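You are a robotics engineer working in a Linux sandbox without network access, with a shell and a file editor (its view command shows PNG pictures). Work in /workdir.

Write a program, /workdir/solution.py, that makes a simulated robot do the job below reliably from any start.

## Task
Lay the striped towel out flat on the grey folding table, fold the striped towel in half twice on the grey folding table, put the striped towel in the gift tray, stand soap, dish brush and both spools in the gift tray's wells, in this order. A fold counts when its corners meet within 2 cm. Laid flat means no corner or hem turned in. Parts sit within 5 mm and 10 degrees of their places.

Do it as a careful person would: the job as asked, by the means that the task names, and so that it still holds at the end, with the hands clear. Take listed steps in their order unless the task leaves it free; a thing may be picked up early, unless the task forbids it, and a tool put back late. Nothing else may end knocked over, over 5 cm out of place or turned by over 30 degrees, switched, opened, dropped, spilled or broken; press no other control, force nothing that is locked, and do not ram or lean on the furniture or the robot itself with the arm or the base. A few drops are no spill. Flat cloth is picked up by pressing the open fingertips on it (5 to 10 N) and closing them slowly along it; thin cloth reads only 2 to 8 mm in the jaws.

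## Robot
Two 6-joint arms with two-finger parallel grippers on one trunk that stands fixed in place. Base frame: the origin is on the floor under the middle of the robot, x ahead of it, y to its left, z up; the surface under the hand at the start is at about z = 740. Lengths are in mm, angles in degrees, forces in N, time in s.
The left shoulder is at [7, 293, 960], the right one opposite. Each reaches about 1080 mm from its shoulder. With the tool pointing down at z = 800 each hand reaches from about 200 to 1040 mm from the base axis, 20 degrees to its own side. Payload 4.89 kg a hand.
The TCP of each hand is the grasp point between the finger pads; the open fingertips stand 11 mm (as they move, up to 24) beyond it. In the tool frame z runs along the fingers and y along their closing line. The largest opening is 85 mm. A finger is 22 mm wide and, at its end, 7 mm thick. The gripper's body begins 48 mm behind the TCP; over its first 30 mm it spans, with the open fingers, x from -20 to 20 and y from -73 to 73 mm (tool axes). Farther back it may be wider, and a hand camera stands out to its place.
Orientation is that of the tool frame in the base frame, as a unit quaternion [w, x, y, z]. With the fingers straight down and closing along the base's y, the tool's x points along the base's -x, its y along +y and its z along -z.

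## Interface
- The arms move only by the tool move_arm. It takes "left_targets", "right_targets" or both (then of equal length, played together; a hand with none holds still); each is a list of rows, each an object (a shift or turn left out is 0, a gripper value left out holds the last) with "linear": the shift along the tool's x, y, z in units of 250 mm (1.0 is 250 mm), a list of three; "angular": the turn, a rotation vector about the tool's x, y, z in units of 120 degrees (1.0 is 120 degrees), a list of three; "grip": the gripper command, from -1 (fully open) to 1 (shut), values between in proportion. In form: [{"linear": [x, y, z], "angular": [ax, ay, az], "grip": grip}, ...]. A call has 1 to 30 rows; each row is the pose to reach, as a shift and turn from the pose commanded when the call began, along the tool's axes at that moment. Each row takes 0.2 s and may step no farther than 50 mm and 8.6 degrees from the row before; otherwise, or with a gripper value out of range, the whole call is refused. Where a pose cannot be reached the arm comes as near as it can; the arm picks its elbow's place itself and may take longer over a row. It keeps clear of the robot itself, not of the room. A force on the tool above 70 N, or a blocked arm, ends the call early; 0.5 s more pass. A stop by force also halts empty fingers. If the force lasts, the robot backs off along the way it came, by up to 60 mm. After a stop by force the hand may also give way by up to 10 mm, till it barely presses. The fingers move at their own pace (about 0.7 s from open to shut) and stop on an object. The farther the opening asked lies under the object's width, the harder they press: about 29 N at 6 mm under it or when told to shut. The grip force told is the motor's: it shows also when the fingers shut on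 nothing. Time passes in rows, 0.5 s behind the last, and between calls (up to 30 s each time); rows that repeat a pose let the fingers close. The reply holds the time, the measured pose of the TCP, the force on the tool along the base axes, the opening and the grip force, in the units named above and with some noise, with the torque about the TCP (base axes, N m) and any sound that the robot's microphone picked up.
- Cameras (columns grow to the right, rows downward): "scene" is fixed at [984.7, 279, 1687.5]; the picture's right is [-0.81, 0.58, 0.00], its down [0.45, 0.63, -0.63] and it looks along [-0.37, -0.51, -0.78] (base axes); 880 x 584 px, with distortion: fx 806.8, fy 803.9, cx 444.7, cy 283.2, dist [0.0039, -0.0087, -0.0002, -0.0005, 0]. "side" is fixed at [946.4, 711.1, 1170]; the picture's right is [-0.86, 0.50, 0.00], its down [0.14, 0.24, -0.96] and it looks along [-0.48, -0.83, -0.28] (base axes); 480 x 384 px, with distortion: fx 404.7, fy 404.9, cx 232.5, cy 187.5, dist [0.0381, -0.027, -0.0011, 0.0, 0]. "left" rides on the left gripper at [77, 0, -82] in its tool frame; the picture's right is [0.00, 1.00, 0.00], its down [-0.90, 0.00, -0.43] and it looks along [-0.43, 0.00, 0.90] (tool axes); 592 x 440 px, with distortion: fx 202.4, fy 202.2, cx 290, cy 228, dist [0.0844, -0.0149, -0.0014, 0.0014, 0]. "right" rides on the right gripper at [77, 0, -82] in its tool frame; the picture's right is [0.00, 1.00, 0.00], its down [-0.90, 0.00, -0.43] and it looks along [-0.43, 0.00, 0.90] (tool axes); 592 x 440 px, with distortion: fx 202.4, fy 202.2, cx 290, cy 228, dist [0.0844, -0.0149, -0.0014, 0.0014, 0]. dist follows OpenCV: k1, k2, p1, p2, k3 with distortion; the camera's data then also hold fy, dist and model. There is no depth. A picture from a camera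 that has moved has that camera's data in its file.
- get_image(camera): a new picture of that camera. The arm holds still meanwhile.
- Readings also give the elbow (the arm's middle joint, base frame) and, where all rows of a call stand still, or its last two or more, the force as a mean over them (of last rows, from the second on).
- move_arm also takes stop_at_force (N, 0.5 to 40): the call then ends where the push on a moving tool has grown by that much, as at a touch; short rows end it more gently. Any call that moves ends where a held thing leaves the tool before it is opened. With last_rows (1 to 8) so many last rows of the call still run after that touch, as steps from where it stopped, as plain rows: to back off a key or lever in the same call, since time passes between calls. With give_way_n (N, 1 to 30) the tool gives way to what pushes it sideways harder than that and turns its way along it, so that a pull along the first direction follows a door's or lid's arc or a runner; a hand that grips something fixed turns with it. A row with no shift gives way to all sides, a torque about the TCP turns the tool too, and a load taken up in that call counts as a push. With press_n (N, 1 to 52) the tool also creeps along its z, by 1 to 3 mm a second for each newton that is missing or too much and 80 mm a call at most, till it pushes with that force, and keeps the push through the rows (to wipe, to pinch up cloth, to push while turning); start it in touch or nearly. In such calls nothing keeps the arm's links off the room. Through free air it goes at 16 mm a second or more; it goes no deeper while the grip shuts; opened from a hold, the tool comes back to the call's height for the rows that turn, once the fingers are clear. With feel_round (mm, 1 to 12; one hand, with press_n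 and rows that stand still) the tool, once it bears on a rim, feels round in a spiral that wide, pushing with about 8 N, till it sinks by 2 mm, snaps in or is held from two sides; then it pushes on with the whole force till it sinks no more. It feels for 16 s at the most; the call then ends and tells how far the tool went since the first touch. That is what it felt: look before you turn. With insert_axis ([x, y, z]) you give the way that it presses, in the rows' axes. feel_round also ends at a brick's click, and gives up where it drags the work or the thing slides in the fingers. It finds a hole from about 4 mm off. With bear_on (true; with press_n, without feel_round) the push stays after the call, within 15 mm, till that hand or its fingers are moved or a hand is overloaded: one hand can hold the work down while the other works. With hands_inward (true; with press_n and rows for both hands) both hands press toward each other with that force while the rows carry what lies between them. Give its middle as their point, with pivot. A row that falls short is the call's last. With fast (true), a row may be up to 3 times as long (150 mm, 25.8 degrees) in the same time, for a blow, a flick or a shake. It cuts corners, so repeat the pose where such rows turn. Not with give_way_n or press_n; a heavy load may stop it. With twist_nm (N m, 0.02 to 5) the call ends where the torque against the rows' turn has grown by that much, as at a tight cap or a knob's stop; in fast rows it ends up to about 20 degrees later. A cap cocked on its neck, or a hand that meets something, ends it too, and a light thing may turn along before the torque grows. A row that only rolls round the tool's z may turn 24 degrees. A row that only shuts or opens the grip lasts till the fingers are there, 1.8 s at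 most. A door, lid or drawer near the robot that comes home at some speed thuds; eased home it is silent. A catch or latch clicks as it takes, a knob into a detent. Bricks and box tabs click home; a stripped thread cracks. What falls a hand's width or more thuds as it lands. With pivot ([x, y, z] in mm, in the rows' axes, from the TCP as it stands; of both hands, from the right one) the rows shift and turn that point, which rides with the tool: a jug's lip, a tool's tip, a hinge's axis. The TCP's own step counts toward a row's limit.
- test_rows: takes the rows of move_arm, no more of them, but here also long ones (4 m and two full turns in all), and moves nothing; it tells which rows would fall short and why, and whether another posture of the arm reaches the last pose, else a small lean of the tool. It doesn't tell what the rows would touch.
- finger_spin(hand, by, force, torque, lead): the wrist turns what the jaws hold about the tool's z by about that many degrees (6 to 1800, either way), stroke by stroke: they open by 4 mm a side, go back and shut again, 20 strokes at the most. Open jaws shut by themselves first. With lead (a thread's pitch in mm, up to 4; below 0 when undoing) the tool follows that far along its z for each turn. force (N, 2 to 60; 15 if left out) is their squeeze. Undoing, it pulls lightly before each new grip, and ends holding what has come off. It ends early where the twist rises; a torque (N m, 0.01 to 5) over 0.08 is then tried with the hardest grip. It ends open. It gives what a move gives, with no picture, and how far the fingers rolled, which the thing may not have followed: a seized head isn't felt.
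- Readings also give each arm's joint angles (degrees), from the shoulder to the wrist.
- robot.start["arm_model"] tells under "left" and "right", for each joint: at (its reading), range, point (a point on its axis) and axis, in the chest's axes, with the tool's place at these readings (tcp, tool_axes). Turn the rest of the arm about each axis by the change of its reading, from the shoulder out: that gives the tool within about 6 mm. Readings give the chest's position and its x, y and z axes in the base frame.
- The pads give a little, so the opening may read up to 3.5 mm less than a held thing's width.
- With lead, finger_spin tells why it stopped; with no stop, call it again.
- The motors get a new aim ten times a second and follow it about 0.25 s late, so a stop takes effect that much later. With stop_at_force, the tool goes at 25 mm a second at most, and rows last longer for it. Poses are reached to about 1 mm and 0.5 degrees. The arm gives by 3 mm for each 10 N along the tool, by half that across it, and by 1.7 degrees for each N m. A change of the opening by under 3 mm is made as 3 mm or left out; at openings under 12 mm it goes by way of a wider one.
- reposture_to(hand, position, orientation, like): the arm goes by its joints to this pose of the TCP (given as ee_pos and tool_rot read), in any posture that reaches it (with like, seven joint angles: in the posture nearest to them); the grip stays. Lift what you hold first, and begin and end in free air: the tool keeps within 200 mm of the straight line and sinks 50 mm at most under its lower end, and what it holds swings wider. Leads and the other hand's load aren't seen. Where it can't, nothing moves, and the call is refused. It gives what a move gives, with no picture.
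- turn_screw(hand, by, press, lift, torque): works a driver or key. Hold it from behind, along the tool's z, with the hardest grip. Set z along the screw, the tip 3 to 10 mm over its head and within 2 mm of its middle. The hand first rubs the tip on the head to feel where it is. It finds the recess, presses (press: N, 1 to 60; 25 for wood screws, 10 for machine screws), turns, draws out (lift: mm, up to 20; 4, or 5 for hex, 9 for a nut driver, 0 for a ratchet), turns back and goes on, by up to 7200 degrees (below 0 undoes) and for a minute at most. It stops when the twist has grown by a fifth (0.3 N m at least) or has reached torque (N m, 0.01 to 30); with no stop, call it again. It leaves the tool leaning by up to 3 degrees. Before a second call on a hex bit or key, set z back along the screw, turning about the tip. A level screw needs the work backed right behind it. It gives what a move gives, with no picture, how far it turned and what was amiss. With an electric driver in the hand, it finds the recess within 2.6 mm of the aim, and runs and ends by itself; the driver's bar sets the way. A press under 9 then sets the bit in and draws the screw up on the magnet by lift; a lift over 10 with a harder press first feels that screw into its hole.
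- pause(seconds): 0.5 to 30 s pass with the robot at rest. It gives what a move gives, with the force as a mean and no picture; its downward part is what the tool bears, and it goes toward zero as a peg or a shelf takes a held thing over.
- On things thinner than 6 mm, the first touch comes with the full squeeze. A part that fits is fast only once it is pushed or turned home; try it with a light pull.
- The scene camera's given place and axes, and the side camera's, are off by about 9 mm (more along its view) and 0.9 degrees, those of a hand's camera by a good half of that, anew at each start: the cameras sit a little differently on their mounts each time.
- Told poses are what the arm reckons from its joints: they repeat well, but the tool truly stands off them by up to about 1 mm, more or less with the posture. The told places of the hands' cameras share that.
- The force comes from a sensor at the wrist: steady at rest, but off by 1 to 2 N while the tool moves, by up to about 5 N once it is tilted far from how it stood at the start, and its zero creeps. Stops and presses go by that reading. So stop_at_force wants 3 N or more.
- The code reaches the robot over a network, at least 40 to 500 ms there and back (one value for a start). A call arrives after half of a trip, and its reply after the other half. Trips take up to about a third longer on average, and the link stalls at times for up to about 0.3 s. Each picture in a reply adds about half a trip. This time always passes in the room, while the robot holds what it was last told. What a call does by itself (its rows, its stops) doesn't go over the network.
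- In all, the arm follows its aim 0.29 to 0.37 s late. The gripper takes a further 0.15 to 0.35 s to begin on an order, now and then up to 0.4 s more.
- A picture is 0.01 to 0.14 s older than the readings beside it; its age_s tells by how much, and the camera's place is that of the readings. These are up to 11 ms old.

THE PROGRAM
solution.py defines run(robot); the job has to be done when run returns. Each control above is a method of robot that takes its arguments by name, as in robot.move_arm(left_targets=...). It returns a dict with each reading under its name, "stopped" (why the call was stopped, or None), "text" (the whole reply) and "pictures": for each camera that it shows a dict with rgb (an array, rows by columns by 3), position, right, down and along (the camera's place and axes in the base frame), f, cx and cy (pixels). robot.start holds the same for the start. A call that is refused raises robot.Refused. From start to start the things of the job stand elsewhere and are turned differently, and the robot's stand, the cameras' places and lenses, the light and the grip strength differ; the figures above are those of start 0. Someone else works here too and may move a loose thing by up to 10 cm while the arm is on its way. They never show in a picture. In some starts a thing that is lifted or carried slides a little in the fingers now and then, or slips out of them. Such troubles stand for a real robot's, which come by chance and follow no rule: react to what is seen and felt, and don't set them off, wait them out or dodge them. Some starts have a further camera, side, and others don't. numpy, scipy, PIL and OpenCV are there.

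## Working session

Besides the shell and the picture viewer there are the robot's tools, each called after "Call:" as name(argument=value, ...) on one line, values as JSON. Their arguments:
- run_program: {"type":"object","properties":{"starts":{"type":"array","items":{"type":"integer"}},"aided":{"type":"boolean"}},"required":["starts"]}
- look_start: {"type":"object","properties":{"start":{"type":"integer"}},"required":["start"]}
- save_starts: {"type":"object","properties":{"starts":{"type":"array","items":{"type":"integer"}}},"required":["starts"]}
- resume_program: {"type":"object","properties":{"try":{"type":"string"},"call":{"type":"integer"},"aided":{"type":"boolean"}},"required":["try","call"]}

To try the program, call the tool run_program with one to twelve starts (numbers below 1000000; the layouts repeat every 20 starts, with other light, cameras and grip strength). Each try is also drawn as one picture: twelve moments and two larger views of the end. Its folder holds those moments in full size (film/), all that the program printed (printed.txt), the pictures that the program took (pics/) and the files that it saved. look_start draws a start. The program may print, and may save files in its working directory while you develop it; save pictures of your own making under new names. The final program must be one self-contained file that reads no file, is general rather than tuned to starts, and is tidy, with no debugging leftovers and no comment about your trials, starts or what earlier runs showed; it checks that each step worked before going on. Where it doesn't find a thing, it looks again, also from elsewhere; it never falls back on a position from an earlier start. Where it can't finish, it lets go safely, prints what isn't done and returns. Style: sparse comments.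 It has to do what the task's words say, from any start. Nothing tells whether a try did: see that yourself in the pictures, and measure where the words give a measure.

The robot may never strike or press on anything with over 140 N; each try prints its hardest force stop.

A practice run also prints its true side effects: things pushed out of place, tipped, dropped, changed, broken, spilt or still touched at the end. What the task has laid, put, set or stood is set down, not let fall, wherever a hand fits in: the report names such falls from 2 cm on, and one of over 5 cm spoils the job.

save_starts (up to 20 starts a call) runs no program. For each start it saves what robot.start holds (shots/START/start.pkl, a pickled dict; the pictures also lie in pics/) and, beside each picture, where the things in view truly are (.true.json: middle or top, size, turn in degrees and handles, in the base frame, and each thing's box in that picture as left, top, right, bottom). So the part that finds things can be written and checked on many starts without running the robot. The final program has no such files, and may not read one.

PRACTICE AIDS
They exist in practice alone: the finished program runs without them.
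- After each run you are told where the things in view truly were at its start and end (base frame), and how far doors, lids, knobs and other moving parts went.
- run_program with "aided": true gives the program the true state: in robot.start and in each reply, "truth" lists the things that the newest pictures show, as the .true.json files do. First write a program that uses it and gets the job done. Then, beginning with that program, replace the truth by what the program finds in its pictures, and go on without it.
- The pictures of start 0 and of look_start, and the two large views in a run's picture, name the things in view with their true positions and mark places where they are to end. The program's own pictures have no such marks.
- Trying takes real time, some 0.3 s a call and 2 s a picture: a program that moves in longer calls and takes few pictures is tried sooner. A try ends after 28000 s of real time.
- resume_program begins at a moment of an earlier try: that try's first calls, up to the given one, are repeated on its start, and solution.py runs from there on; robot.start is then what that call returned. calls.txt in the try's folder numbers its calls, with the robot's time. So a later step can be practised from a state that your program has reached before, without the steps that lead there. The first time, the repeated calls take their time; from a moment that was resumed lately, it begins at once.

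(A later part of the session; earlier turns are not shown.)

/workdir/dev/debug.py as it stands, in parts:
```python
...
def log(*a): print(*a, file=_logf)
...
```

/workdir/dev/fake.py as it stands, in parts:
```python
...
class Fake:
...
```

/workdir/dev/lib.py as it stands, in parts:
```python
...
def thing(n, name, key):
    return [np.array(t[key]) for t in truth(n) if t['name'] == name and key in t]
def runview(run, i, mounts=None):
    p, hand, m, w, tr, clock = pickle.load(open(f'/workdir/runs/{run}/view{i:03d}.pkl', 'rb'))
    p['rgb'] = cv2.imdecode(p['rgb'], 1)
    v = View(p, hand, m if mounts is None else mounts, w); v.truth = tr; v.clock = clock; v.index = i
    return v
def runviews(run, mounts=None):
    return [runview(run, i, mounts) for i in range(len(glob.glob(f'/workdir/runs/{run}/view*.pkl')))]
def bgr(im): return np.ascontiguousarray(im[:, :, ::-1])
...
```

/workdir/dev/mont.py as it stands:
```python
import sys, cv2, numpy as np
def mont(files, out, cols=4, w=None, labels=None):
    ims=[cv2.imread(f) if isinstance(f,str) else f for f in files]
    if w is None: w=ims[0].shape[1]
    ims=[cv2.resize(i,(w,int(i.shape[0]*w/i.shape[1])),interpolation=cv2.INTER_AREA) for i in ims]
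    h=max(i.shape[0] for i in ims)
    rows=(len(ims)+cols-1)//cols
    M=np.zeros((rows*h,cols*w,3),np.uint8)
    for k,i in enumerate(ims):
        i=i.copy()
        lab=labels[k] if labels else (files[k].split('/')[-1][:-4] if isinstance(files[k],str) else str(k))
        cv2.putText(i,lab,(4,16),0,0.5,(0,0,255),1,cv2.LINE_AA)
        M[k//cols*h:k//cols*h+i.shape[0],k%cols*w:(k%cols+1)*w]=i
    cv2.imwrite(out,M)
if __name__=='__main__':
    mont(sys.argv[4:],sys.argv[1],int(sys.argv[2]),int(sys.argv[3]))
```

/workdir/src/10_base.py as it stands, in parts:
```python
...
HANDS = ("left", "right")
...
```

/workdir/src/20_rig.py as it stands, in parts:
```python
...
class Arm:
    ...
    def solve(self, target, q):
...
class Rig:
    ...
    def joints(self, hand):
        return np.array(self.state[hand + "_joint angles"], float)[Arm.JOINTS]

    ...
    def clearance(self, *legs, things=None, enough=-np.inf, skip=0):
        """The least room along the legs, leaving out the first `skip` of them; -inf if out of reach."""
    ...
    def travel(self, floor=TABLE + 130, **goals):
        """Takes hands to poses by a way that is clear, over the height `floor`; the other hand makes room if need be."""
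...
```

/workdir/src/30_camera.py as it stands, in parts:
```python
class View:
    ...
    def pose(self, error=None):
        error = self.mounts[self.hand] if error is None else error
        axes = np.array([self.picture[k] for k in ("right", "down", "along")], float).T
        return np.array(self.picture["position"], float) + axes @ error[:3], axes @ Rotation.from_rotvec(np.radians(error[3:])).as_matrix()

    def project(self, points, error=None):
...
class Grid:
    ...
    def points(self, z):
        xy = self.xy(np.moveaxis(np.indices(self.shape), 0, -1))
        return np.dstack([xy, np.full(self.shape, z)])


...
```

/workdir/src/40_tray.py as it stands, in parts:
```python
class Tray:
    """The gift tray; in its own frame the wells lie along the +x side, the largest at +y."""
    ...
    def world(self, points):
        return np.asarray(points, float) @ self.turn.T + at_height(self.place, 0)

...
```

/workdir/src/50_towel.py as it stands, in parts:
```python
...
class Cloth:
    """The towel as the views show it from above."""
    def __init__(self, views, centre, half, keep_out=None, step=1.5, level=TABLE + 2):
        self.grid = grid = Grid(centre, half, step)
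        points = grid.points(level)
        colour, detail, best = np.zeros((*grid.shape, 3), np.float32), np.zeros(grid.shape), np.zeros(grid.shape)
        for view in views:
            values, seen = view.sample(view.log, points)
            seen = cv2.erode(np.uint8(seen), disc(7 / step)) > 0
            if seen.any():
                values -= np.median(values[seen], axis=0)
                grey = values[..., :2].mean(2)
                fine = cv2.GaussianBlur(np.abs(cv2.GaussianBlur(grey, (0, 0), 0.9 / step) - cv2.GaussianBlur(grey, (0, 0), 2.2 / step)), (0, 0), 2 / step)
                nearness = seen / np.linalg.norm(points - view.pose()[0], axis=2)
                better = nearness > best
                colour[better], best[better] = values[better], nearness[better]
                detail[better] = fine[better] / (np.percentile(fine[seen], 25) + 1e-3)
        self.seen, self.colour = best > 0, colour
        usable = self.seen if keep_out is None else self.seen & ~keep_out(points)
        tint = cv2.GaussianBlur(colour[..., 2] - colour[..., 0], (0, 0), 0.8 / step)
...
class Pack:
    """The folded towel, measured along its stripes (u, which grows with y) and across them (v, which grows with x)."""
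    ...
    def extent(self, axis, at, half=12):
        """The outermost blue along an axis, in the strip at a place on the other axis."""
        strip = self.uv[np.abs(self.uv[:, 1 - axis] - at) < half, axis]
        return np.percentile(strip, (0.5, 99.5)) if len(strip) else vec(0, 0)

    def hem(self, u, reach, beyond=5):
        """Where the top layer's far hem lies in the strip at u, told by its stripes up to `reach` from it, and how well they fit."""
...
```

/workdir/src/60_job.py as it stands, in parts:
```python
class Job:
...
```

```bash
cd /workdir; f(){ sed 's/  */ /g; s/NOTE //; s/\[ /[/g'; }; for s in 37 39; do grep -h "NOTE" runs/042_start$s/log.txt | f | grep  "survey\|close\|gripped" | sed "s/dish brush/B/g; s/'//g; s/\.0,/,/g" | cut -c1-150; done; grep -h "^  \[" runs/042_*/log.txt | grep -v "None\|force" | cut -c1-200 | head -5;  for d in runs/042_*; do echo ${d#runs/042_start}: $(grep -h "NOTE.*well" $d/log.txt | f | tail -4 | sed 's/^[0-9]* well . //'); done; grep -h gripped runs/042_*/log.txt | awk '{print $4}' | sort -n | tr '\n' ' '
```

```text
41 survey [(B, [398, -433, 772.0], 0.85), (spool, [435, -533, 765.0], 0.82), (spool, [575, -427, 765.0], 0.93)] 
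52 survey [(soap, [803, -475, 757.0], 0.9), (B, [397, -433, 772.0], 0.86), (spool, [435, -533, 765.0], 0.86), (spool, [575, -427, 765.0], 0.91)] 
56 close [-0.6 -0. 0. ] 0.93 y-90 l20 true-est [0.4 0.7 0. ] tilt 0
63 gripped 52.8 true-est [0.4 0.7 0. ] tilt 0
89 survey [(B, [398, -433, 772.0], 0.87), (spool, [435, -533, 765.0], 0.86), (spool, [575, -427, 765.0], 0.9)] 
92 close [-5.7 -11.5 0. ] 0.85 y-90 l0 true-est [6. 11.2 -0.5] tilt 0
94 close [-0.3 0.5 0. ] -0.97 y-90 l0 true-est [-29.7 -82.3 -0.5] tilt 0
106 survey [(B, [362, -530, 772.0], 0.74), (spool, [433, -533, 765.0], 0.79), (spool, [575, -428, 765.0], 0.91)] 
111 close [-0.3 3.8 0. ] 0.79 y-90 l20 true-est [0.3 -0.1 -0.5] tilt 0
118 gripped 44.1 true-est [0.3 -0.1 0.5] tilt 0
145 survey [(spool, [434, -533, 765.0], 0.84), (spool, [574, -427, 765.0], 0.93)] 
148 close [-0.9 0.1 0. ] 0.91 y-90 l10 true-est [0.5 -1. 0. ] tilt 0
156 gripped 31.6 true-est [0.5 -1. 0. ] tilt 0
186 survey [(spool, [435, -533, 765.0], 0.87)] 
190 close [-2. 0.4 0. ] 0.80 y-90 l30 true-est [0.8 -1.5 0. ] tilt 0
197 gripped 31.6 true-est [0.8 -1.5 0. ] tilt 0
225 survey [] 
49 survey [(soap, [719, -322, 757.0], 0.94), (B, [430, -585, 772.0], 0.94), (spool, [580, -494, 765.0], 0.96), (spool, [494, -472, 765.0], 0.93)] 
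54 close [-0.6 0.4 0. ] 0.92 y-90 l0 true-est [1.8 -0.6 0. ] tilt 0
73 survey [(soap, [658, -307, 757.0], 0.89), (B, [430, -584, 772.0], 0.95), (spool, [495, -471, 765.0], 0.93), (spool, [579, -493, 765.0], 0.95)] 
78 close [-0.2 0. 0. ] 0.89 y-90 l0 true-est [0.9 -0.1 0. ] tilt 0
86 gripped 52.7 true-est [0.9 -0.1 0. ] tilt 0
115 survey [(B, [430, -585, 772.0], 0.93), (spool, [580, -493, 765.0], 0.95), (spool, [495, -472, 765.0], 0.92)] 
119 close [-0.2 -0.1 0. ] 0.93 y-90 l30 true-est [1.3 0.4 -0.5] tilt 0
127 gripped 43.7 true-est [0.3 0.4 -0.5] tilt 0
158 survey [(spool, [580, -493, 765.0], 0.94), (spool, [494, -472, 765.0], 0.94)] 
163 close [0.1 1.1 0. ] 0.95 y-90 l0 true-est [1.6 -2.1 0. ] tilt 0
171 gripped 31.9 true-est [-0.4 -1.1 0. ] tilt 0
197 survey [(spool, [580, -493, 765.0], 0.94)] 
201 close [-0.5 1.4 0. ] 0.94 y-90 l10 true-est [1.4 -2.1 0. ] tilt 0
209 gripped 31.5 true-est [0.4 -2.1 0. ] tilt 0
237 survey [] 
  [123.9|16.8s] {'hold': 2, 'press_n': 8, 'feel_round': 5, 'insert_axis': [0.3425045152920222, 0.0035222776062505123, 0.9395095798154701]} stopped in row 3 (right hand): it sank and bears again, or is
  [114.9|30.6s] {'hold': 2, 'press_n': 8, 'feel_round': 5, 'insert_axis': [0.5035037404864581, 0.007559888239918516, 0.8639599709511695]} stopped in row 3 (right hand): it sank and bears again, or is 
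  [104.9|13.7s] {'hold': 2, 'press_n': 8, 'feel_round': 5, 'insert_axis': [0.33573275211635534, -0.0013930819589890175, 0.9419562508307028]} stopped in row 3 (right hand): it sank and bears again, or 
  [115.5|15.3s] {'hold': 2, 'press_n': 8, 'feel_round': 5, 'insert_axis': [0.3398956601043398, -0.005327994672005343, 0.9404480595519403]} stopped in row 3 (right hand): it sank and bears again, or is
  [94.7|12.9s] {'hold': 2, 'press_n': 8, 'feel_round': 5, 'insert_axis': [0.17478076322428227, -0.0, 0.9846073759660434]} stopped in row 3 (right hand): it sank and bears again, or is held from two si
21: [-0.9 2.1 0.7] 0.40 [-3. 1.5 -7.7] 0.37 [-1. -2. -1.1] 0.64 [-1.3 -1.3 -0.1] 0.47
22: [-0.8 0.7 1. ] 0.49 [-0.5 -4.9 -2.7] 0.37 [0.5 0.4 3.4] -0.50 [-0.7 1.6 6.3] -0.50
23: [-1.3 2.3 1.2] 0.23 [-0.9 -0.5 -7.7] 0.42 [0. -2.2 -0.1] 0.57 [0.4 -1.3 -1.3] 0.34
26: [0.9 -0.3 -0.1] 0.48 [-3. -0.8 -6.6] 0.43 [0.6 -0.8 -0.8] 0.66 [0.4 -2.9 -4.4] 0.38
27: [2. 2. 1.3] 0.32 [-2.8 -0.4 -6.1] 0.51 [-1.1 -0.1 -0.7] 0.73 [-1.3 -0.5 -0.1] 0.62
29: [0.6 0.9 0.2] 0.55 [-1.7 -0.1 -5.7] 0.35 [-1.3 -0.7 -1.7] 0.79 [-0.5 -1.4 -2.6] 0.61
30: [0.7 -0.4 1.9] 0.49 [-1. 0.3 -6.8] 0.38 [1.1 -1.2 -2.2] 0.71 [1.3 -2.5 -2. ] 0.52
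32: [-0. 1.3 0.5] 0.47 [-1.6 1.3 -7.6] 0.39 [-1. 0.3 -0.9] 0.63 [-0.7 -2.4 0.1] 0.44
36: [-1.2 0.3 1.5] 0.35 [-2.2 0.2 -3.1] 0.39 [-1.7 -1.6 -0.8] 0.74 [-1.4 -1.6 -0.4] 0.46
37: [0.2 -0. 0.8] 0.50 [-1.5 1.3 1.4] 0.31 [-0.9 -1.6 -1.8] 0.60 [0.6 -0.7 -1.1] 0.63
38: [-1. 1.3 0.6] 0.22 [-4.5 0.1 -5.6] 0.49 [-0.8 -0.5 -0.2] 0.61 [-0.2 -1.7 2.7] 0.61
39: [5.4 4.7 -6.2] 0.05 [-2.6 -0.6 -4. ] 0.36 [-1.2 -1.2 -1.1] 0.87 [-0.9 0.5 -1.1] 0.88
31.2 31.2 31.2 31.3 31.5 31.5 31.6 31.6 31.6 31.6 31.6 31.6 31.7 31.7 31.9 31.9 32.0 32.0 32.0 32.0 32.1 32.1 43.2 43.5 43.6 43.6 43.6 43.7 43.7 43.9 44.0 44.0 44.1 44.1 52.4 52.5 52.5 52.6 52.7 52.8 52.8 52.8 52.8 52.8 52.9 52.9 
```

```bash
cd /workdir; python3 - <<'EOF'
exec(open('/workdir/dev/lib.py').read())
ims=[]
for n in (22,23,36,39):
    V=runviews('042_start%d'%n)
    tr=Tray(*thing(n,'gift tray','centre')[0][:2],0)
    for v in V[-4:]:
        c=np.int32(v.project(tr.world((89,-5,770))).clip((130,70),(462,370))); ims.append(bgr(v.rgb[c[1]-70:c[1]+70,c[0]-130:c[0]+130]))
V=runviews('042_start22'); ims+=[bgr(V[i].rgb[100:380,36:556]) for i in (12,13,20,21)]
mont(ims,'/workdir/view/a.png',4,420)
EOF
```

```text
(no output)
```

View /workdir/view/a.png

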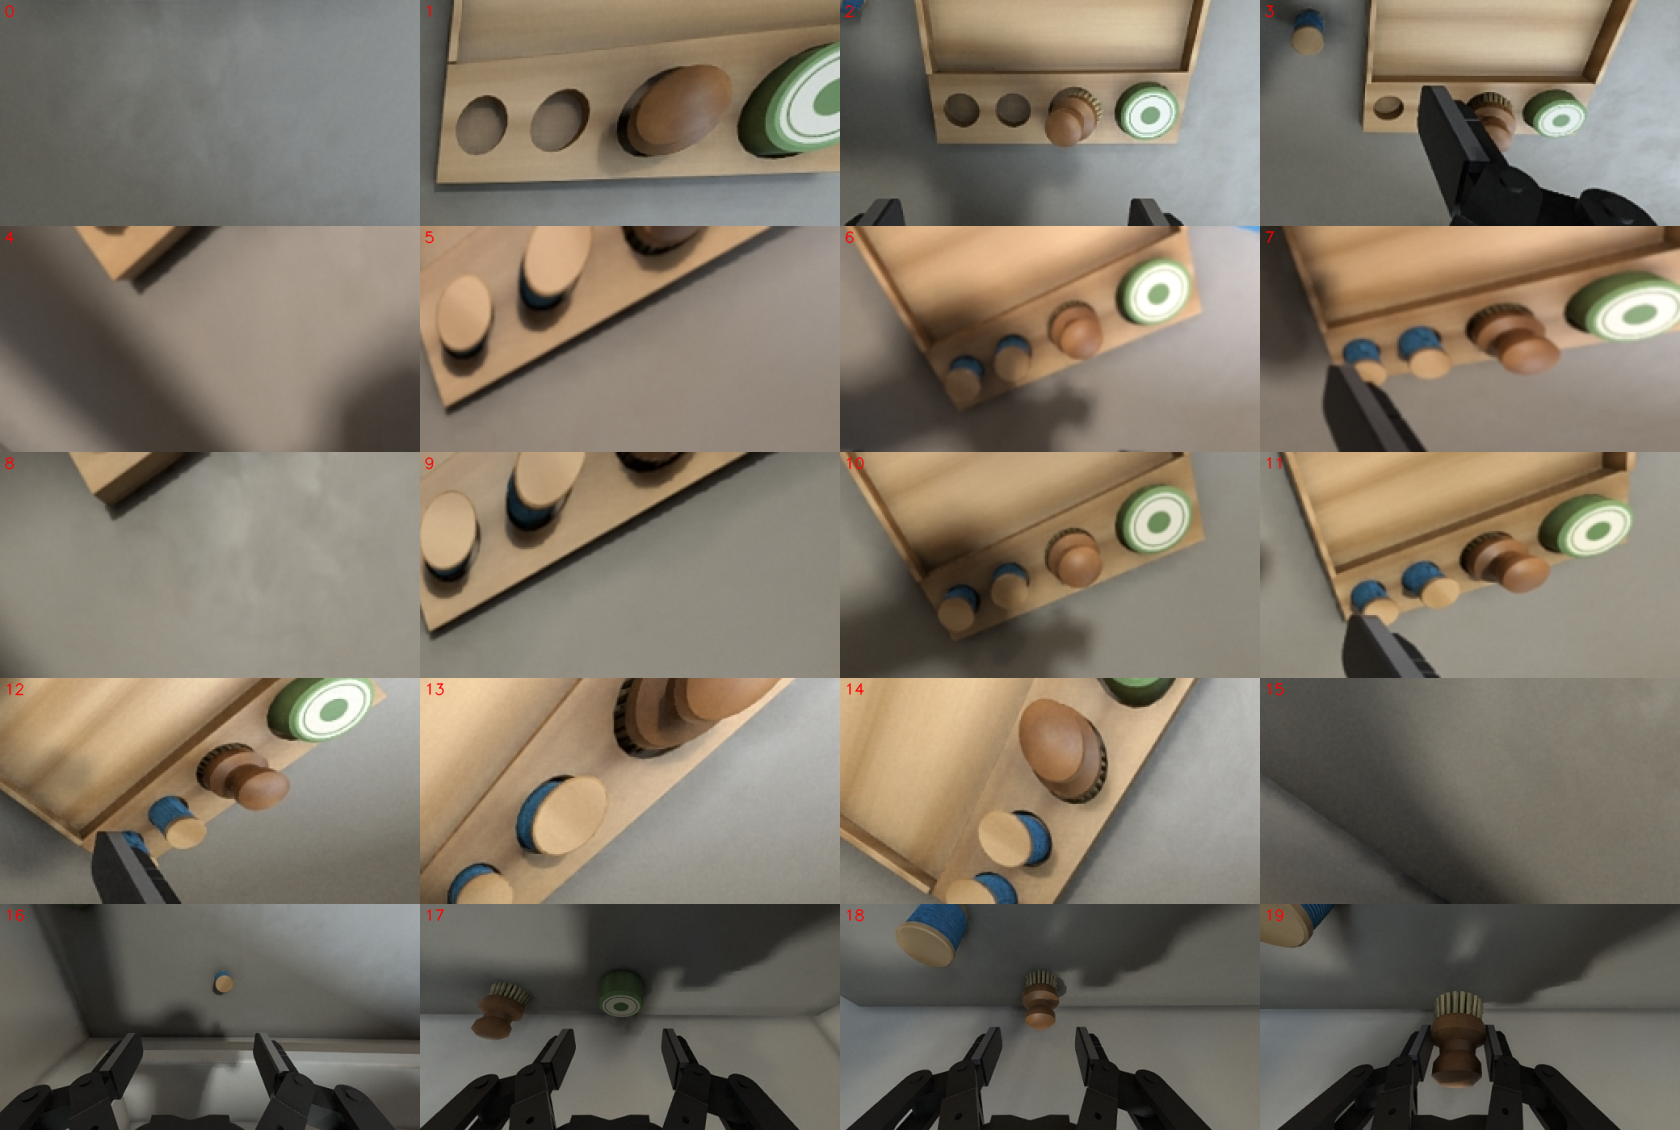

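```bash
cd /workdir; cat dev/e11.py; for d in runs/03[2-8]_*; do echo $d; cat $d/printed.txt | cut -c1-220; done; for d in runs/031_*; do echo ${d#runs/031_} $(grep -h "^F[12]\|^TRAY" $d/printed.txt | sed 's/  */ /g; s/ang [0-9]* true//; s/size//' | tr '\n' '|'); done
```

```text
def close(job, hold, w0, w1, force):
    rig = job.rig
    rig.must({h: pose(at_height(p, TABLE + tip_reach(w0) + 12), p[3], opening=w0) for h, p in hold.items()}, pace=30)
    rig.move({h: moved(rig.aim[h]) for h in hold}, hold=5, press_n=force)
    rig.move(*({h: moved(rig.aim[h], 0.5 * (tip_reach(w) - tip_reach(w0)) * Z, w) for h in hold} for w in [*np.linspace(w0, w1, 5)[1:], w1]), press_n=force)
def run(robot):
    job, rig = resumed(robot, "031")
    rig.move({"left": moved(rig.aim["left"])})
    k = variant(9)
    stages, lean = [([(82, 28), (66, 0)], 40), ([(66, 7)], 40), ([(82, 14), (80, 0)], 40), ([(82, 28), (66, 0)], 15), ([(66, 10)], 40)][k]
    C = tw(rig); m = C[:, :2].mean(0); x = C[:, 0][np.argsort(C[:, 0])]
    top = [C[i] for i in (0, 3)]; far = max(p[0] for p in top)
    hold = {h: pose((far - 124.6, m[1] - u, TABLE + 60), -90 * SIDE[h], opening=stages[0][0]) for h, u in (("left", 22), ("right", 170))}
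    rig.travel(**hold)
    for i, (a, b) in enumerate(stages):
        close(job, hold, a, b, 12)
        if i + 1 < len(stages):
            rig.move({h: moved(rig.aim[h], 14 * Z) for h in hold}, pace=7); rig.grip(**{h: stages[i + 1][0] for h in hold})
    quad(rig, "pinched")
    deep = sum(a - b * (b > 12) for a, b in stages) / 2
    hold = {h: moved(rig.aim[h]) for h in hold}; toward = vec(-1, 0)
    path = job.lay_path(hold, vec(600, job.middle[1]) + (69 - deep + 26) * toward, toward, 143 - deep, 55, lean)
    rig.move(*path[:2], pace=25, hold=3); quad(rig, "hanging")
    rig.move(*path[2:], pace=22); quad(rig, "laid")
    rig.grip(**{h: 24 for h in hold}); rig.move({h: moved(p, -(deep + 14) * axes_of(p)[:, 2]) for h, p in path[-1].items()}, pace=15)
    job.put_down()
    v = rig.look_at(vec(600, job.middle[1], 750), [("right", 230, 0, (0, 0))]); cv2.imwrite("end.png", bgr(v.rgb)[40:300, 140:440]); quad(rig, "F2")
runs/032_start4
tuck 3 [-36. -38.] z 741.0 next force 2
tuck 3 [-53. -51.] z 742.0 next force 4
tuck 3 [-71. -62.] z 744.0 next force 8
tuck 3 [-75. -65.] z 743.0 next force 2
tuck 3 [-91. -79.] z 741.0 next force 4
tuck 3 [-125. -105.] z 743.0 next force 15
tuck 3 [-105. -144.] z 743.0
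runs/033_start7
tuck 3 [-11.  -5.] z 755.0 next force 2
tuck 3 [-13.  -7.] z 753.0 next force 4
tuck 3 [-15. -11.] z 753.0 next force 8
tuck 3 [-15. -12.] z 752.0 next force 2
tuck 3 [-15. -13.] z 752.0 next force 4
tuck 3 [-16. -13.] z 752.0 next force 15
tuck 3 [-16. -12.] z 752.0
runs/034_start12
VARIANT 0
pinched [[-76,-1,1],[-75,-3,0],[77,2,0],[75,1,5]] max 153 top 780 w 7.3 9.2
hanging [[-5,-2,4],[-6,-8,0],[-2,4,11],[13,6,22]] max 32 top 889 w 6.8 7.7
laid [[-3,-1,3],[10,-8,0],[1,3,5],[-9,5,8]] max 24 top 788 w 6.4 6.4
F2 [[-2,0,4],[10,-8,0],[2,4,6],[-9,6,11]] max 26 top 762 w 50.4 85.1
runs/035_start12
VARIANT 1
pinched [[-104,2,1],[-104,0,0],[106,-2,0],[102,2,5]] max 211 top 769 w 7.3 9.9
hanging [[-8,2,2],[-8,-3,0],[5,-1,2],[10,2,18]] max 26 top 906 w 5.9 7.3
laid [[-2,2,2],[6,-2,0],[6,-2,2],[-8,4,7]] max 17 top 778 w 5.9 7.3
F2 [[-3,2,2],[5,-2,0],[6,-2,2],[-9,3,8]] max 17 top 759 w 49.9 85.1
runs/036_start12
VARIANT 2
pinched [[-68,1,2],[-66,-1,0],[72,-1,0],[62,1,6]] max 141 top 788 w 7.9 12.1
hanging [[-12,0,2],[-11,0,0],[7,-2,5],[16,2,23]] max 36 top 882 w 7.3 11.7
laid [[-1,3,2],[8,-1,0],[4,-2,2],[-11,1,5]] max 20 top 794 w 6.8 11.7
F2 [[-2,4,3],[8,0,0],[4,-4,2],[-10,0,7]] max 18 top 755 w 49.5 85.1
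runs/037_start12
VARIANT 3
pinched [[-80,0,1],[-80,-2,0],[84,-1,0],[76,2,6]] max 165 top 781 w 5.9 7.3
hanging [[-9,-2,3],[-8,-2,0],[2,-1,13],[14,4,27]] max 35 top 890 w 5.5 6.8
laid [[0,0,0],[9,-1,3],[2,-2,3],[-10,3,6]] max 20 top 790 w 5.5 6.8
F2 [[0,0,0],[9,-1,2],[1,-2,3],[-11,4,7]] max 21 top 762 w 49.5 85.1
runs/038_start12
VARIANT 4
pinched [[-106,2,1],[-106,-2,0],[108,-2,0],[104,2,5]] max 215 top 768 w 12.1 11.2
hanging [[-22,1,1],[-14,5,0],[18,-3,20],[18,-4,34]] max 51 top 909 w 10.3 9.9
laid [[-10,-2,0],[6,-4,8],[6,7,30],[-2,-2,44]] max 45 top 793 w 10.3 9.9
F2 [[-8,-3,0],[8,-6,4],[4,8,19],[-4,2,34]] max 35 top 791 w 50.4 84.7
start0 F1 [195. 266.] [[-6,3,1],[-3,-3,3],[0,-269,4],[0,-265,1]] hem -4.5/0.94 -4.0/0.93 max 272|F2 [196.1 120.7] [[-7,2,2],[-6,-12,9],[-5,-7,1],[-8,-2,1]] hem -11.0/0.74 -10.0/0.89 max 16|
start1 F1 [195.9 267. ] [[-1,-268,8],[-3,-265,6],[-5,0,1],[0,-2,4]] hem -2.0/0.93 -2.0/0.93 max 268|F2 [197. 119.] [[6,-8,1],[0,0,1],[-10,3,5],[-1,-13,7]] hem -13.0/0.95 -13.0/0.93 max 20|TRAY [199. 128.4] [[5,-9,6],[-4,1,6],[-15,2,9],[-5,-24,15]] hem -23.0/0.56 -28.0/0.57 max 28|
start10
start11 F1 [194. 264.] [[-1,-266,1],[-5,-264,14],[0,0,3],[-3,1,1]] hem 0.0/0.95 0.5/0.92 max 267|F2 [194.2 117.9] [[1,-1,2],[1,-9,1],[1,-13,7],[-6,-12,6]] hem -12.0/0.93 -12.0/0.95 max 14|TRAY [197.3 116.8] [[-1,-5,7],[-2,-8,6],[-2,-16,15],[-6,-17,12]] hem -16.5/0.58 -13.5/0.58 max 14|
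start12 F1 [194.8 265.7] [[0,-267,2],[-3,-266,1],[-4,1,1],[0,-1,6]] hem -1.0/0.92 -1.0/0.95 max 268|F2 [197.2 118.3] [[4,-15,7],[-5,2,2],[-8,3,3],[-7,-10,12]] hem -11.5/0.96 -12.0/0.94 max 22|TRAY [188.5 76.9] [[10,-79,6],[-5,-57,6],[0,-42,1],[6,12,1]] hem -26.0/0.45 -16.0/0.47 max 91|
start3 F1 [196. 269.] [[-6,-273,3],[-2,-264,2],[-1,2,5],[1,-8,1]] hem 2.0/0.94 1.0/0.93 max 275|F2 [204.8 136. ] [[-29,6,1],[-20,-16,1],[0,-20,5],[-7,-18,1]] hem -19.0/0.87 -18.5/0.74 max 39|TRAY [188.8 60.1] [[-23,-15,8],[-5,-67,6],[17,-7,21],[6,-19,14]] hem -14.0/0.56 -2.0/0.60 max 66|
start4
start6 F1 [194. 264.] [[0,-266,5],[-1,-267,1],[-2,1,1],[-1,-1,4]] hem 0.0/0.95 0.0/0.90 max 268|F2 [198. 124.] [[6,-20,1],[-5,-2,1],[-5,-14,5],[-8,-19,8]] hem -17.5/0.94 -18.0/0.91 max 21|TRAY [197. 124.] [[6,-25,6],[0,-9,6],[-2,-20,9],[-10,-24,12]] hem -24.5/0.59 -24.0/0.51 max 19|
start7
start8 F1 [195. 264.] [[0,-265,2],[0,-264,1],[-7,1,1],[-3,-6,13]] hem 0.0/0.91 0.0/0.95 max 266|F2 [197. 117.] [[4,-15,5],[-4,2,9],[-11,-1,8],[-8,-15,20]] hem -11.0/0.95 -11.0/0.93 max 21|TRAY [198.9 119.7] [[6,-23,10],[-4,-3,14],[-12,-2,12],[-8,-18,23]] hem -13.0/0.62 -15.5/0.46 max 27|
```

```bash
cd /workdir; ls dev | tr '\n' ' '; echo; ls runs | sed 's/_start.*//' | uniq -c | awk '{printf "%s:%s ", $2,$1}'; echo; for e in dev/e[2-8].py; do echo "== $e $(wc -l < $e)"; grep -h "^def \|variant(" $e | cut -c1-160; done; for d in runs/02[0-9]_* runs/030_*; do echo ${d#runs/} $(tail -1 $d/printed.txt | cut -c1-120); done
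```

```text
build.sh cal015.pkl cal016.pkl close019.pkl core0.py debug.py dry.py e1.py e10.py e11.py e12.py e13.py e2.py e3.py e4.py e5.py e6.py e7.py e8.py e9.py f2.py f3.py fake.py folds.py kin.py lays.py lib.py mont.py notes.py p1.py p2.py p3.py p4.py p5.py stack.py t1.py t10.py t11.py t12.py t13.py t14.py t15.py t15b.py t16.py t17.py t2.py t3.py t4.py t5.py t6.py t7.py t8.py t9.py tl.sh var vis0.py 
002:1 003:3 004:3 005:2 006:1 007:1 008:1 009:1 010:1 011:1 012:1 013:1 014:1 015:12 016:12 017:8 018:8 019:12 020:1 021:1 022:1 023:1 024:1 025:1 026:1 027:1 028:1 029:1 030:1 031:10 032:1 033:1 034:1 035:1 036:1 037:1 038:1 039:1 040:1 041:1 042:12 
== dev/e2.py 15
def run(robot):
== dev/e3.py 18
def run(robot):
== dev/e4.py 26
def run(robot):
== dev/e5.py 38
def quad(rig, tag):
def two_folds(job, C, w1=52, w2=66, f2=10):
def transfer(job, C, w=38, inset=14, k=5, f=10):
def moved_all(leg, by): return {h: moved(p, by) for h, p in leg.items()}
def run(robot):
== dev/e6.py 40
def run(robot):
    kind, d = [("pin", 35), ("pin", 49), ("pin", 63), ("spat", 0)][variant(4)]
== dev/e7.py 18
def run(robot):
== dev/e8.py 19
def run(robot):
020_start5 (54, 12, 4) [4.4 4.1] [4.4 3.6] 7.9s moved [20 22 24 24] after [255 265]
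021_start5
022_start5 in bay [-11.6 2.2]
023_start9 in bay [-10. 11.2]
024_start2 in bay [-12.9 4.5]
025_start9 in bay [ 8. -0.8]
026_start9 in bay [10. 1.2]
027_start9 in bay [8. 1.2]
028_start9 in bay [ 32. -17.8]
029_start9 FOLD2 [[0,2,0],[3,-1,3],[6,-3,8],[-10,2,9]] max 17 top 762 w 85.1 85.1
030_start9 38 3 0 right w 0.0 0.0 z [1. 1. 3. 5.]
```

```bash
cd /workdir; for s in 1 8 12; do echo == $s; awk '/TOWEL F2/{f=1} f' runs/031_start$s/log.txt | grep -v "look\|TOWEL F2" | sed 's/  */ /g; s/\[ /[/g; s/ sides.*//; s/|[0-9.]*s\]//; s/ l\[[^]]*\]//g' | sed -n '3,15p' | cut -c1-200; done; python3 - <<'EOF'
exec(open('/workdir/dev/lib.py').read())
ims=[]
for n in (1,6,8,11):
    V=runviews('031_start%d'%n)
    for v in (V[-8],V[-3]): ims.append(bgr(v.rgb[60:300,150:430]))
mont(ims,'/workdir/view/a.png',4,400)
EOF
```

```text
== 1
 [325.0 {} None l p[711.3 221.5 828.7] y0 f[-0.2 -0.6 0. ] w85.1 r p[711.3 23.9 828.5] y0 f[0.5 0.1 -0.2] w85.1
 [330.4 {} None l p[547.4 198.5 830.3] y-90 f[0. -0.6 -0.3] w73.1 r p[548.1 48. 828.9] y90 f[1. 0.3 -0.2] w73.1
 [332.5 {'pace': 30} None l p[547.9 199.3 770.9] y-90 f[-0.3 -0.5 -0.2] w73.1 r p[548.3 47.6 772. ] y90 f[0.5 0. 0.8] w73.1
 [335.0 {'hold': 7, 'press_n': 8} None l p[548.8 199.3 758. ] y-90 f[0.4 0.2 6.6] w74.3 r p[548.5 48.7 757.8] y90 f[1.9 -0.8 7.4] w74.3
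 [339.3 {'press_n': 8} None l p[584.8 198.2 768. ] y-90 f[-3.6 -0.9 20.6] w9.7 r p[584.6 49.9 767.7] y90 f[-1.3 -0.6 15.5] w9.9
TOWEL 339s stow pinched [[657, 229, 741], [665, 223, 741], [669, 211, 744], [651, 219, 747]] open 0.18 top 772.0
 [342.0 {'pace': 25, 'hold': 3} None l p[584.8 199.8 904.3] y-90 f[-0.3 -0.8 -0.5] w8.7 r p[585. 49.8 904.7] y90 f[0.3 0.8 -0.8] w9.2
 [346.5 {'pace': 30, 'hold': 3} None l p[711.8 -187.2 890.4] y-90 f[-0.3 -0.2 -0.4] w8.7 r p[709.4 -336.7 889.3] y90 f[0.2 0.5 -0.5] w9.2
 [349.4 {'pace': 22} None l p[549. -188.6 780.5] y-90 f[0.2 -0.5 0.1] w8.7 r p[549.2 -334.8 780.8] y90 f[0.5 0. 0.3] w9.2
 [351.5 {'hold': 5, 'press_n': 6} None l p[549.4 -187.4 773.6] y-90 f[-0.9 -0.1 4.9] w8.7 r p[549.6 -334.6 775.8] y90 f[0. 0.5 4.3] w9.2
 [353.1 {'press_n': 6} None l p[517. -186.5 766.9] y-90 f[1.8 -0.2 1.7] w66.7 r p[517. -335.2 767.1] y90 f[2.4 -0.1 0.5] w66.7
 [354.5 {} None l p[516.2 -187.6 855.1] y-90 f[0. -0.4 -0.3] w66.7 r p[516.1 -335.9 856.9] y90 f[0.3 0.2 -0.4] w67.2
 [355.6 {} None l p[517.6 -186.1 855.4] y-90 f[-0.1 -0.5 -0.1] w66.7 r p[516.6 -334.8 854.8] y90 f[0.2 0. -0.2] w67.2
== 8
 [608.6 {} None l p[708.5 220.6 827.3] y0 f[-0.6 -0.1 0. ] w84.8 r p[709.1 23.5 827.5] y0 f[-0.7 0.7 -0.4] w85.2
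 [613.1 {} None l p[547.4 198.2 829.8] y-90 f[-0.1 0. -0.7] w72.8 r p[548. 48.8 830.6] y90 f[-0.4 0.8 -0.6] w73.2
 [614.1 {'pace': 30} None l p[548.4 199.3 770.9] y-90 f[0.3 -0.3 -0.1] w72.8 r p[548.1 47.6 771.3] y90 f[-0.4 0.5 -0.6] w73.2
 [616.5 {'hold': 7, 'press_n': 8} None l p[548.5 198.9 758.2] y-90 f[0.4 0.8 6.8] w74.0 r p[548.9 48.1 756.5] y90 f[0.8 -0.5 6.6] w74.4
 [619.1 {'press_n': 8} None l p[583.8 198. 763.2] y-90 f[1.7 -1.1 7.3] w35.6 r p[585.9 48.6 766.8] y90 f[0.3 -0.2 15.9] w9.6
TOWEL 619s stow pinched [[647, 225, 744], [663, 218, 747], [660, 212, 746], [647, 213, 759]] open 0.19 top 777.0
 [621.8 {'pace': 25, 'hold': 3} None l p[584.1 199.1 907.5] y-90 f[-0.1 -0.3 -0.6] w7.6 r p[585.6 48.2 905.2] y90 f[-0.3 0.9 -1.1] w8.8
 [626.1 {'pace': 30, 'hold': 3} None l p[711.2 -186.5 889.3] y-90 f[0.2 -0.3 -0.3] w7.6 r p[708.7 -336.9 888.9] y91 f[-0.5 1.1 -0.9] w8.8
 [628.8 {'pace': 22} None l p[549.7 -187.7 779.7] y-90 f[0.5 -0.1 -0.2] w7.6 r p[549.6 -337.3 781.2] y91 f[-0.3 0.5 0. ] w8.8
 [630.7 {'hold': 5, 'press_n': 6} None l p[549.3 -187.7 773.3] y-90 f[-0.2 0.8 4.9] w7.6 r p[549.7 -336.5 773.7] y91 f[-1.1 0.7 3.4] w8.8
 [632.2 {'press_n': 6} None l p[516.8 -187. 765.4] y-90 f[1.3 -0.2 2.7] w68.0 r p[516.3 -336.4 766.2] y91 f[0.9 1.1 0.2] w67.7
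 [633.4 {} None l p[516.5 -187.4 854.4] y-90 f[-0.1 0.1 -0.5] w67.7 r p[516. -336.8 856. ] y91 f[-0.3 0.7 -0.6] w67.7
 [634.3 {} None l p[517.2 -186.5 853.7] y-90 f[0. -0.1 -0.4] w67.7 r p[516.8 -335.6 854.4] y91 f[-0.8 0.5 -0.8] w67.7
== 12
 [323.8 {} None l p[711.1 174.5 828.9] y0 f[-0.7 0.4 -0.2] w85.1 r p[711.6 -22.8 828.6] y0 f[0.7 -0.2 0.3] w85.1
 [328.4 {} None l p[547. 149.9 830.5] y-90 f[-0.6 0.2 0.5] w73.3 r p[547.8 0.2 830.6] y90 f[0.6 -0.5 0.5] w73.3
 [329.5 {'pace': 30} None l p[547.7 151.3 771. ] y-90 f[-0.7 0.4 0.5] w73.3 r p[548.9 -0.1 771.2] y90 f[-0.1 -0.5 -0.2] w73.3
 [331.8 {'hold': 7, 'press_n': 8} None l p[548.7 151.6 758.3] y-90 f[0.2 0.1 6.4] w73.9 r p[549. 0.6 756.8] y90 f[0.6 -0.6 6.1] w74.4
 [336.3 {'press_n': 8} None l p[585.6 151.8 766.3] y-90 f[-4.3 0.7 18.2] w15.2 r p[586. 1.1 766.5] y90 f[0. 0.5 15.7] w7.3
TOWEL 336s stow pinched [[643, 181, 747], [660, 172, 742], [661, 169, 743], [647, 171, 751]] open 0.17 top 773.0
 [339.7 {'pace': 25, 'hold': 3} None l p[585.1 152.1 905.4] y-90 f[-0.4 -1.1 -0.8] w10.8 r p[586.9 1. 904.7] y90 f[-0.2 1.8 -0.6] w5.5
 [343.2 {'pace': 30, 'hold': 3} fell short l p[701.7 -222.5 906. ] y-90 f[0.8 -15.6 -0.9] w10.8 r p[711. -382. 905.4] y90 f[-1.6 16.6 0.2] w5.3
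SHORT clock: 343.2
left_ee_pos: [701.7, -222.5, 906.0]
left_tool_rot: [0.006, 0.708, 0.706, -0.001]
left_f , 1.0]]
 [344.7 {'pace': 35} None l p[702.7 -222.8 800.8] y-90 f[0.2 -15. -0.1] w10.8 r p[711.7 -382.7 799.6] y90 f[-1.2 14.6 0.2] w5.3
```

View /workdir/view/a.png

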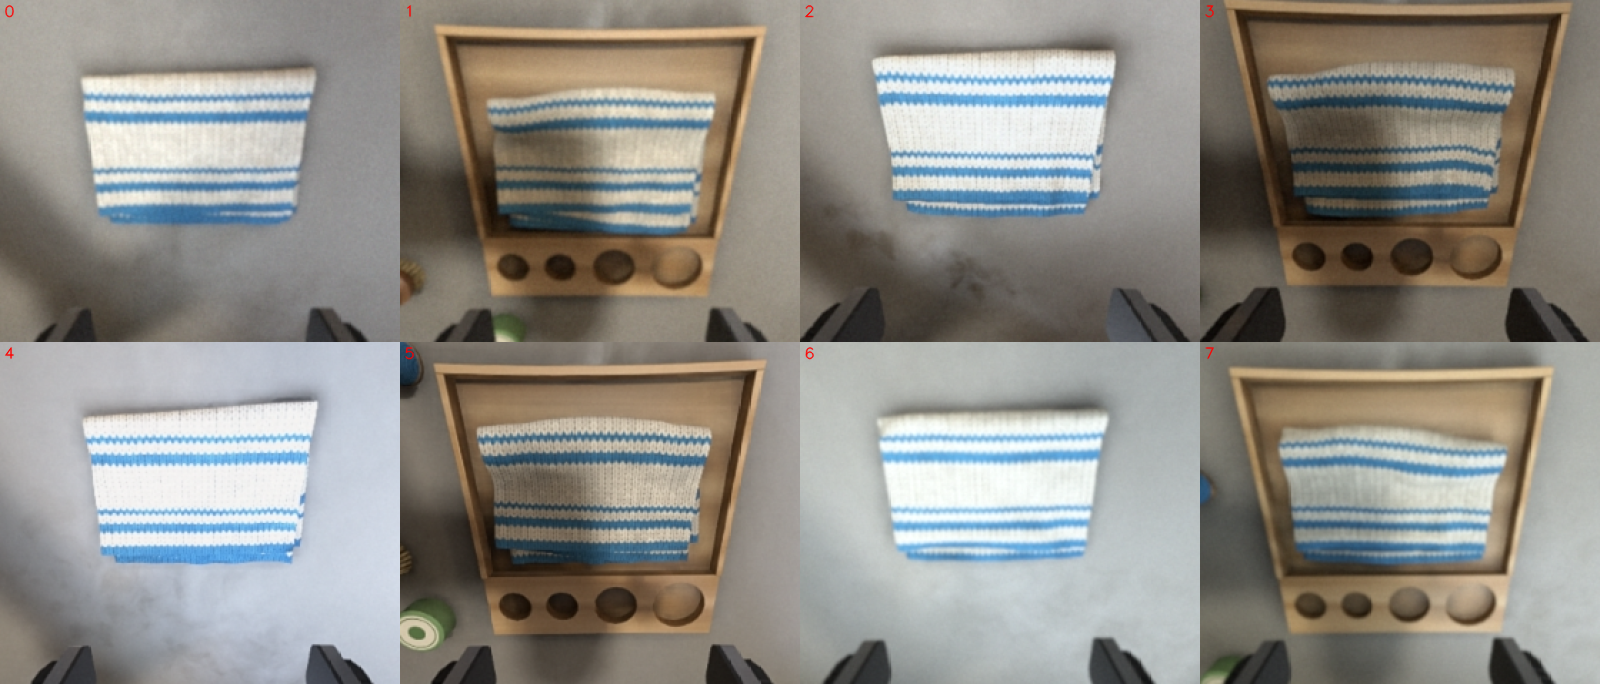

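```bash
cd /workdir; grep -A3 -B1 "fell short" runs/031_start3/log.txt | cut -c1-220 | tail -6; cat > dev/t18.py <<'EOF'
exec(open('/workdir/dev/lib.py').read())
exec(open('/workdir/dev/fake.py').read())
r=Fake(12); job=Job(r); rig=job.rig; rig.wall=-700
rig.travel(left=pose((585,152,905),-90,opening=9),right=pose((585,2,905),90,opening=9))
for x,y,z,l in ((711,-187,890,0),(702,-222,906,0),(711,-237,890,0),(680,-237,890,0),(711,-237,890,-15),(760,-187,890,0),(711,-287,890,0),(680,-287,890,-15),(549,-287,780,0),(549,-237,780,0),(400,-237,890,0)):
    g={"left":pose((x,y,z),-90,(l,0)),"right":pose((x,y-150,z),90,(l,0))}
    print(x,y,z,l,'%.0f'%rig.clearance(g,skip=1),[rig.arms[h].solve(g[h],rig.joints(h)) for h in HANDS])
print(rig.arms['left'].range.tolist())
EOF
python3 dev/t18.py
```

```text
  [486.6|20.6s] {'pace': 25, 'hold': 3} None l p[619.  201.5 906.6] y-90 l[0. 0.] f[ 0.  -0.8 -0.9] w6.3 r p[620.4  41.7 905.8] y90 l[0. 0.] f[0.5 0.6 0.2] w6.3
  [490.2|28.3s] {'pace': 30, 'hold': 3} fell short l p[ 749.9 -166.9  905.3] y-90 l[-0.  0.] f[ 1.  -8.  -1.1] w6.3 r p[ 759.1 -338.8  905.6] y90 l[0. 0.] f[-0.8  8.9  0. ] w6.3
SHORT clock: 490.2
left_ee_pos: [749.9, -166.9, 905.3]
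left_tool_rot: [0.001, 0.707, 0.707, 0.0]
711 -187 890 0 6 [array([ 34.4,  65.9,  24.3,  90.2,  90. , -55.7]), array([ -4.5,  28.8,  91.9, 120.7,  90. , -94.5])]
702 -222 906 0 -inf [None, array([ -7.7,  26.2,  93.3, 119.5,  90. , -97.7])]
711 -237 890 0 -inf [None, array([ -9. ,  28.3,  92.7, 121. ,  90. , -99. ])]
680 -237 890 0 -inf [None, array([ -9.4,  24.7,  98.4, 123.1,  90. , -99.4])]
711 -237 890 -15 6 [array([ 39.4,  64.4,  31.6, 107.6,  99.5, -51.6]), array([-10. ,  24.2, 105.3, 144.3,  87.4, -99.6])]
760 -187 890 0 -inf [None, array([ -4.2,  34.7,  82.2, 116.9,  90. , -94.2])]
711 -287 890 0 -inf [None, array([ -13.4,   28.3,   92.8,  121.1,   90. , -103.4])]
680 -287 890 -15 6 [array([ 43.2,  70.1,  19.8, 101. , 100.2, -47.8]), array([ -15.7,   20.6,  110.7,  145.8,   86. , -105.1])]
549 -287 780 0 6 [array([ 46.4,  63.1,  46.3, 109.4,  90. , -43.6]), array([ -17.9,   22.2,  125.5,  147.7,   90. , -107.9])]
549 -237 780 0 6 [array([ 43.9,  56.7,  59.1, 115.9,  90. , -46.1]), array([ -12. ,   22.3,  125.3,  147.6,   90. , -102. ])]
400 -237 890 0 6 [array([ 52.2,  39.2,  74.5, 113.7,  90. , -37.8]), array([ -17.6,  -12.8,  141. ,  128.2,   90. , -107.6])]
[[-170.0, 170.0], [-95.0, 112.0], [2.0, 164.0], [-66.0, 273.0], [-170.0, 170.0], [-175.0, 175.0]]
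```

```bash
cd /workdir; python3 - <<'EOF'
s=open('src/50_towel.py').read()
s=s.replace('''                values -= np.median(values[seen], axis=0)
''','''                cool = values[seen][:, 2] - values[seen][:, 0]
                values -= np.median(values[seen][cool > np.percentile(cool, 75) - 0.25], axis=0)
''')
open('src/50_towel.py','w').write(s)
EOF
cat > dev/t19.py <<'EOF'
exec(open('/workdir/dev/lib.py').read())
import re
ims=[]
for n in (0,1,3,6,8,11,12):
    run='031_start%d'%n; L=open('/workdir/runs/%s/log.txt'%run).read().split('\n')
    for i,l in enumerate(L):
        m=re.match(r'TOWEL (F1|F2|TRAY) (\[\[.*\]\])',l)
        if m:
            C=np.array(eval(m.group(2))); v=runview(run,int(L[i-1].split()[2])); lev={'F1':745,'F2':750,'TRAY':755}[m.group(1)]
            ctr=v.pose()[0][:2]+(45,0); c=Cloth([v],ctr,220,None,1,lev); p=Pack(c); reach=255 if m.group(1)=='F1' else 112
            uv=c.points@np.array([p.along,p.across]).T
            print(n,m.group(1),c.whole,'size',p.high-p.low,'body',np.ptp(uv,axis=0),'ulen',[round(np.ptp(p.extent(0,v_,18))) for v_ in (p.low[1]+16,p.high[1]-18)],'vlen',[round(np.ptp(p.extent(1,u))) for u in (p.low[0]+20,p.high[0]-20)],'hem',['%.0f/%.2f'%(p.hem(u,reach)[0]-p.high[1],p.hem(u,reach)[1]) for u in (p.low[0]+25,p.high[0]-22)],'max %.0f'%np.linalg.norm(C[:,None]-C,axis=2).max())
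EOF
python3 dev/t19.py | sed "s/  */ /g; s/'//g"
```

```text
0 F1 False size [194. 266.] body [200. 273.] ulen [194, 163] vlen [264, 267] hem [-4/0.93, -4/0.94] max 272
0 F2 True size [197. 121.5] body [204.3 144. ] ulen [195, 189] vlen [115, 118] hem [-11/0.89, -11/0.74] max 16
0 TRAY False size [2.6 2.2] body [2.6 2.2] ulen [3, 3] vlen [0, 0] hem [4/0.00, 4/0.00] max 65
1 F1 False size [196. 267.] body [200. 273.] ulen [195, 163] vlen [268, 267] hem [-2/0.93, -2/0.93] max 268
1 F2 True size [197. 120.6] body [202. 140.2] ulen [194, 196] vlen [118, 120] hem [-14/0.93, -14/0.95] max 20
1 TRAY True size [197.3 127.8] body [255.9 217.5] ulen [192, 193] vlen [114, 126] hem [-26/0.53, -23/0.57] max 28
3 F1 False size [196.3 269.7] body [203.2 276. ] ulen [193, 183] vlen [264, 270] hem [1/0.93, 2/0.94] max 275
3 F2 True size [204.9 136. ] body [210. 159.] ulen [195, 189] vlen [117, 124] hem [-18/0.74, -19/0.87] max 39
3 TRAY False size [182.4 55.5] body [199.7 117.4] ulen [122, 182] vlen [46, 55] hem [0/0.53, -15/0.57] max 66
6 F1 False size [194. 265.] body [199. 267.] ulen [194, 184] vlen [262, 263] hem [-0/0.90, -1/0.95] max 268
6 F2 True size [197.9 124. ] body [204. 147.] ulen [192, 199] vlen [122, 120] hem [-18/0.91, -18/0.94] max 21
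6 TRAY True size [197. 124.] body [258. 216.] ulen [198, 193] vlen [120, 110] hem [-24/0.49, -24/0.59] max 19
8 F1 False size [195. 264.] body [201. 275.] ulen [193, 163] vlen [266, 262] hem [0/0.95, 0/0.91] max 266
8 F2 True size [198. 117.] body [202. 146.] ulen [189, 197] vlen [115, 115] hem [-11/0.93, -11/0.95] max 21
8 TRAY True size [257.9 177.2] body [325.6 234.8] ulen [27, 199] vlen [28, 114] hem [-38/0.36, -12/0.62] max 27
11 F1 False size [193.8 264.3] body [199.9 276.6] ulen [191, 168] vlen [263, 265] hem [0/0.92, -0/0.95] max 267
11 F2 True size [194.3 118.1] body [201.5 142.9] ulen [192, 192] vlen [115, 114] hem [-12/0.95, -12/0.93] max 14
11 TRAY True size [196.1 116.9] body [257.8 209.7] ulen [196, 192] vlen [99, 106] hem [-14/0.58, -16/0.58] max 14
12 F1 False size [195. 265.6] body [198.8 273.5] ulen [193, 163] vlen [266, 263] hem [-1/0.96, -2/0.92] max 268
12 F2 True size [198. 118.] body [201. 145.] ulen [189, 197] vlen [116, 117] hem [-11/0.94, -11/0.96] max 22
12 TRAY False size [187.4 75.9] body [191. 117.3] ulen [170, 188] vlen [64, 70] hem [-16/0.48, -26/0.45] max 91
```

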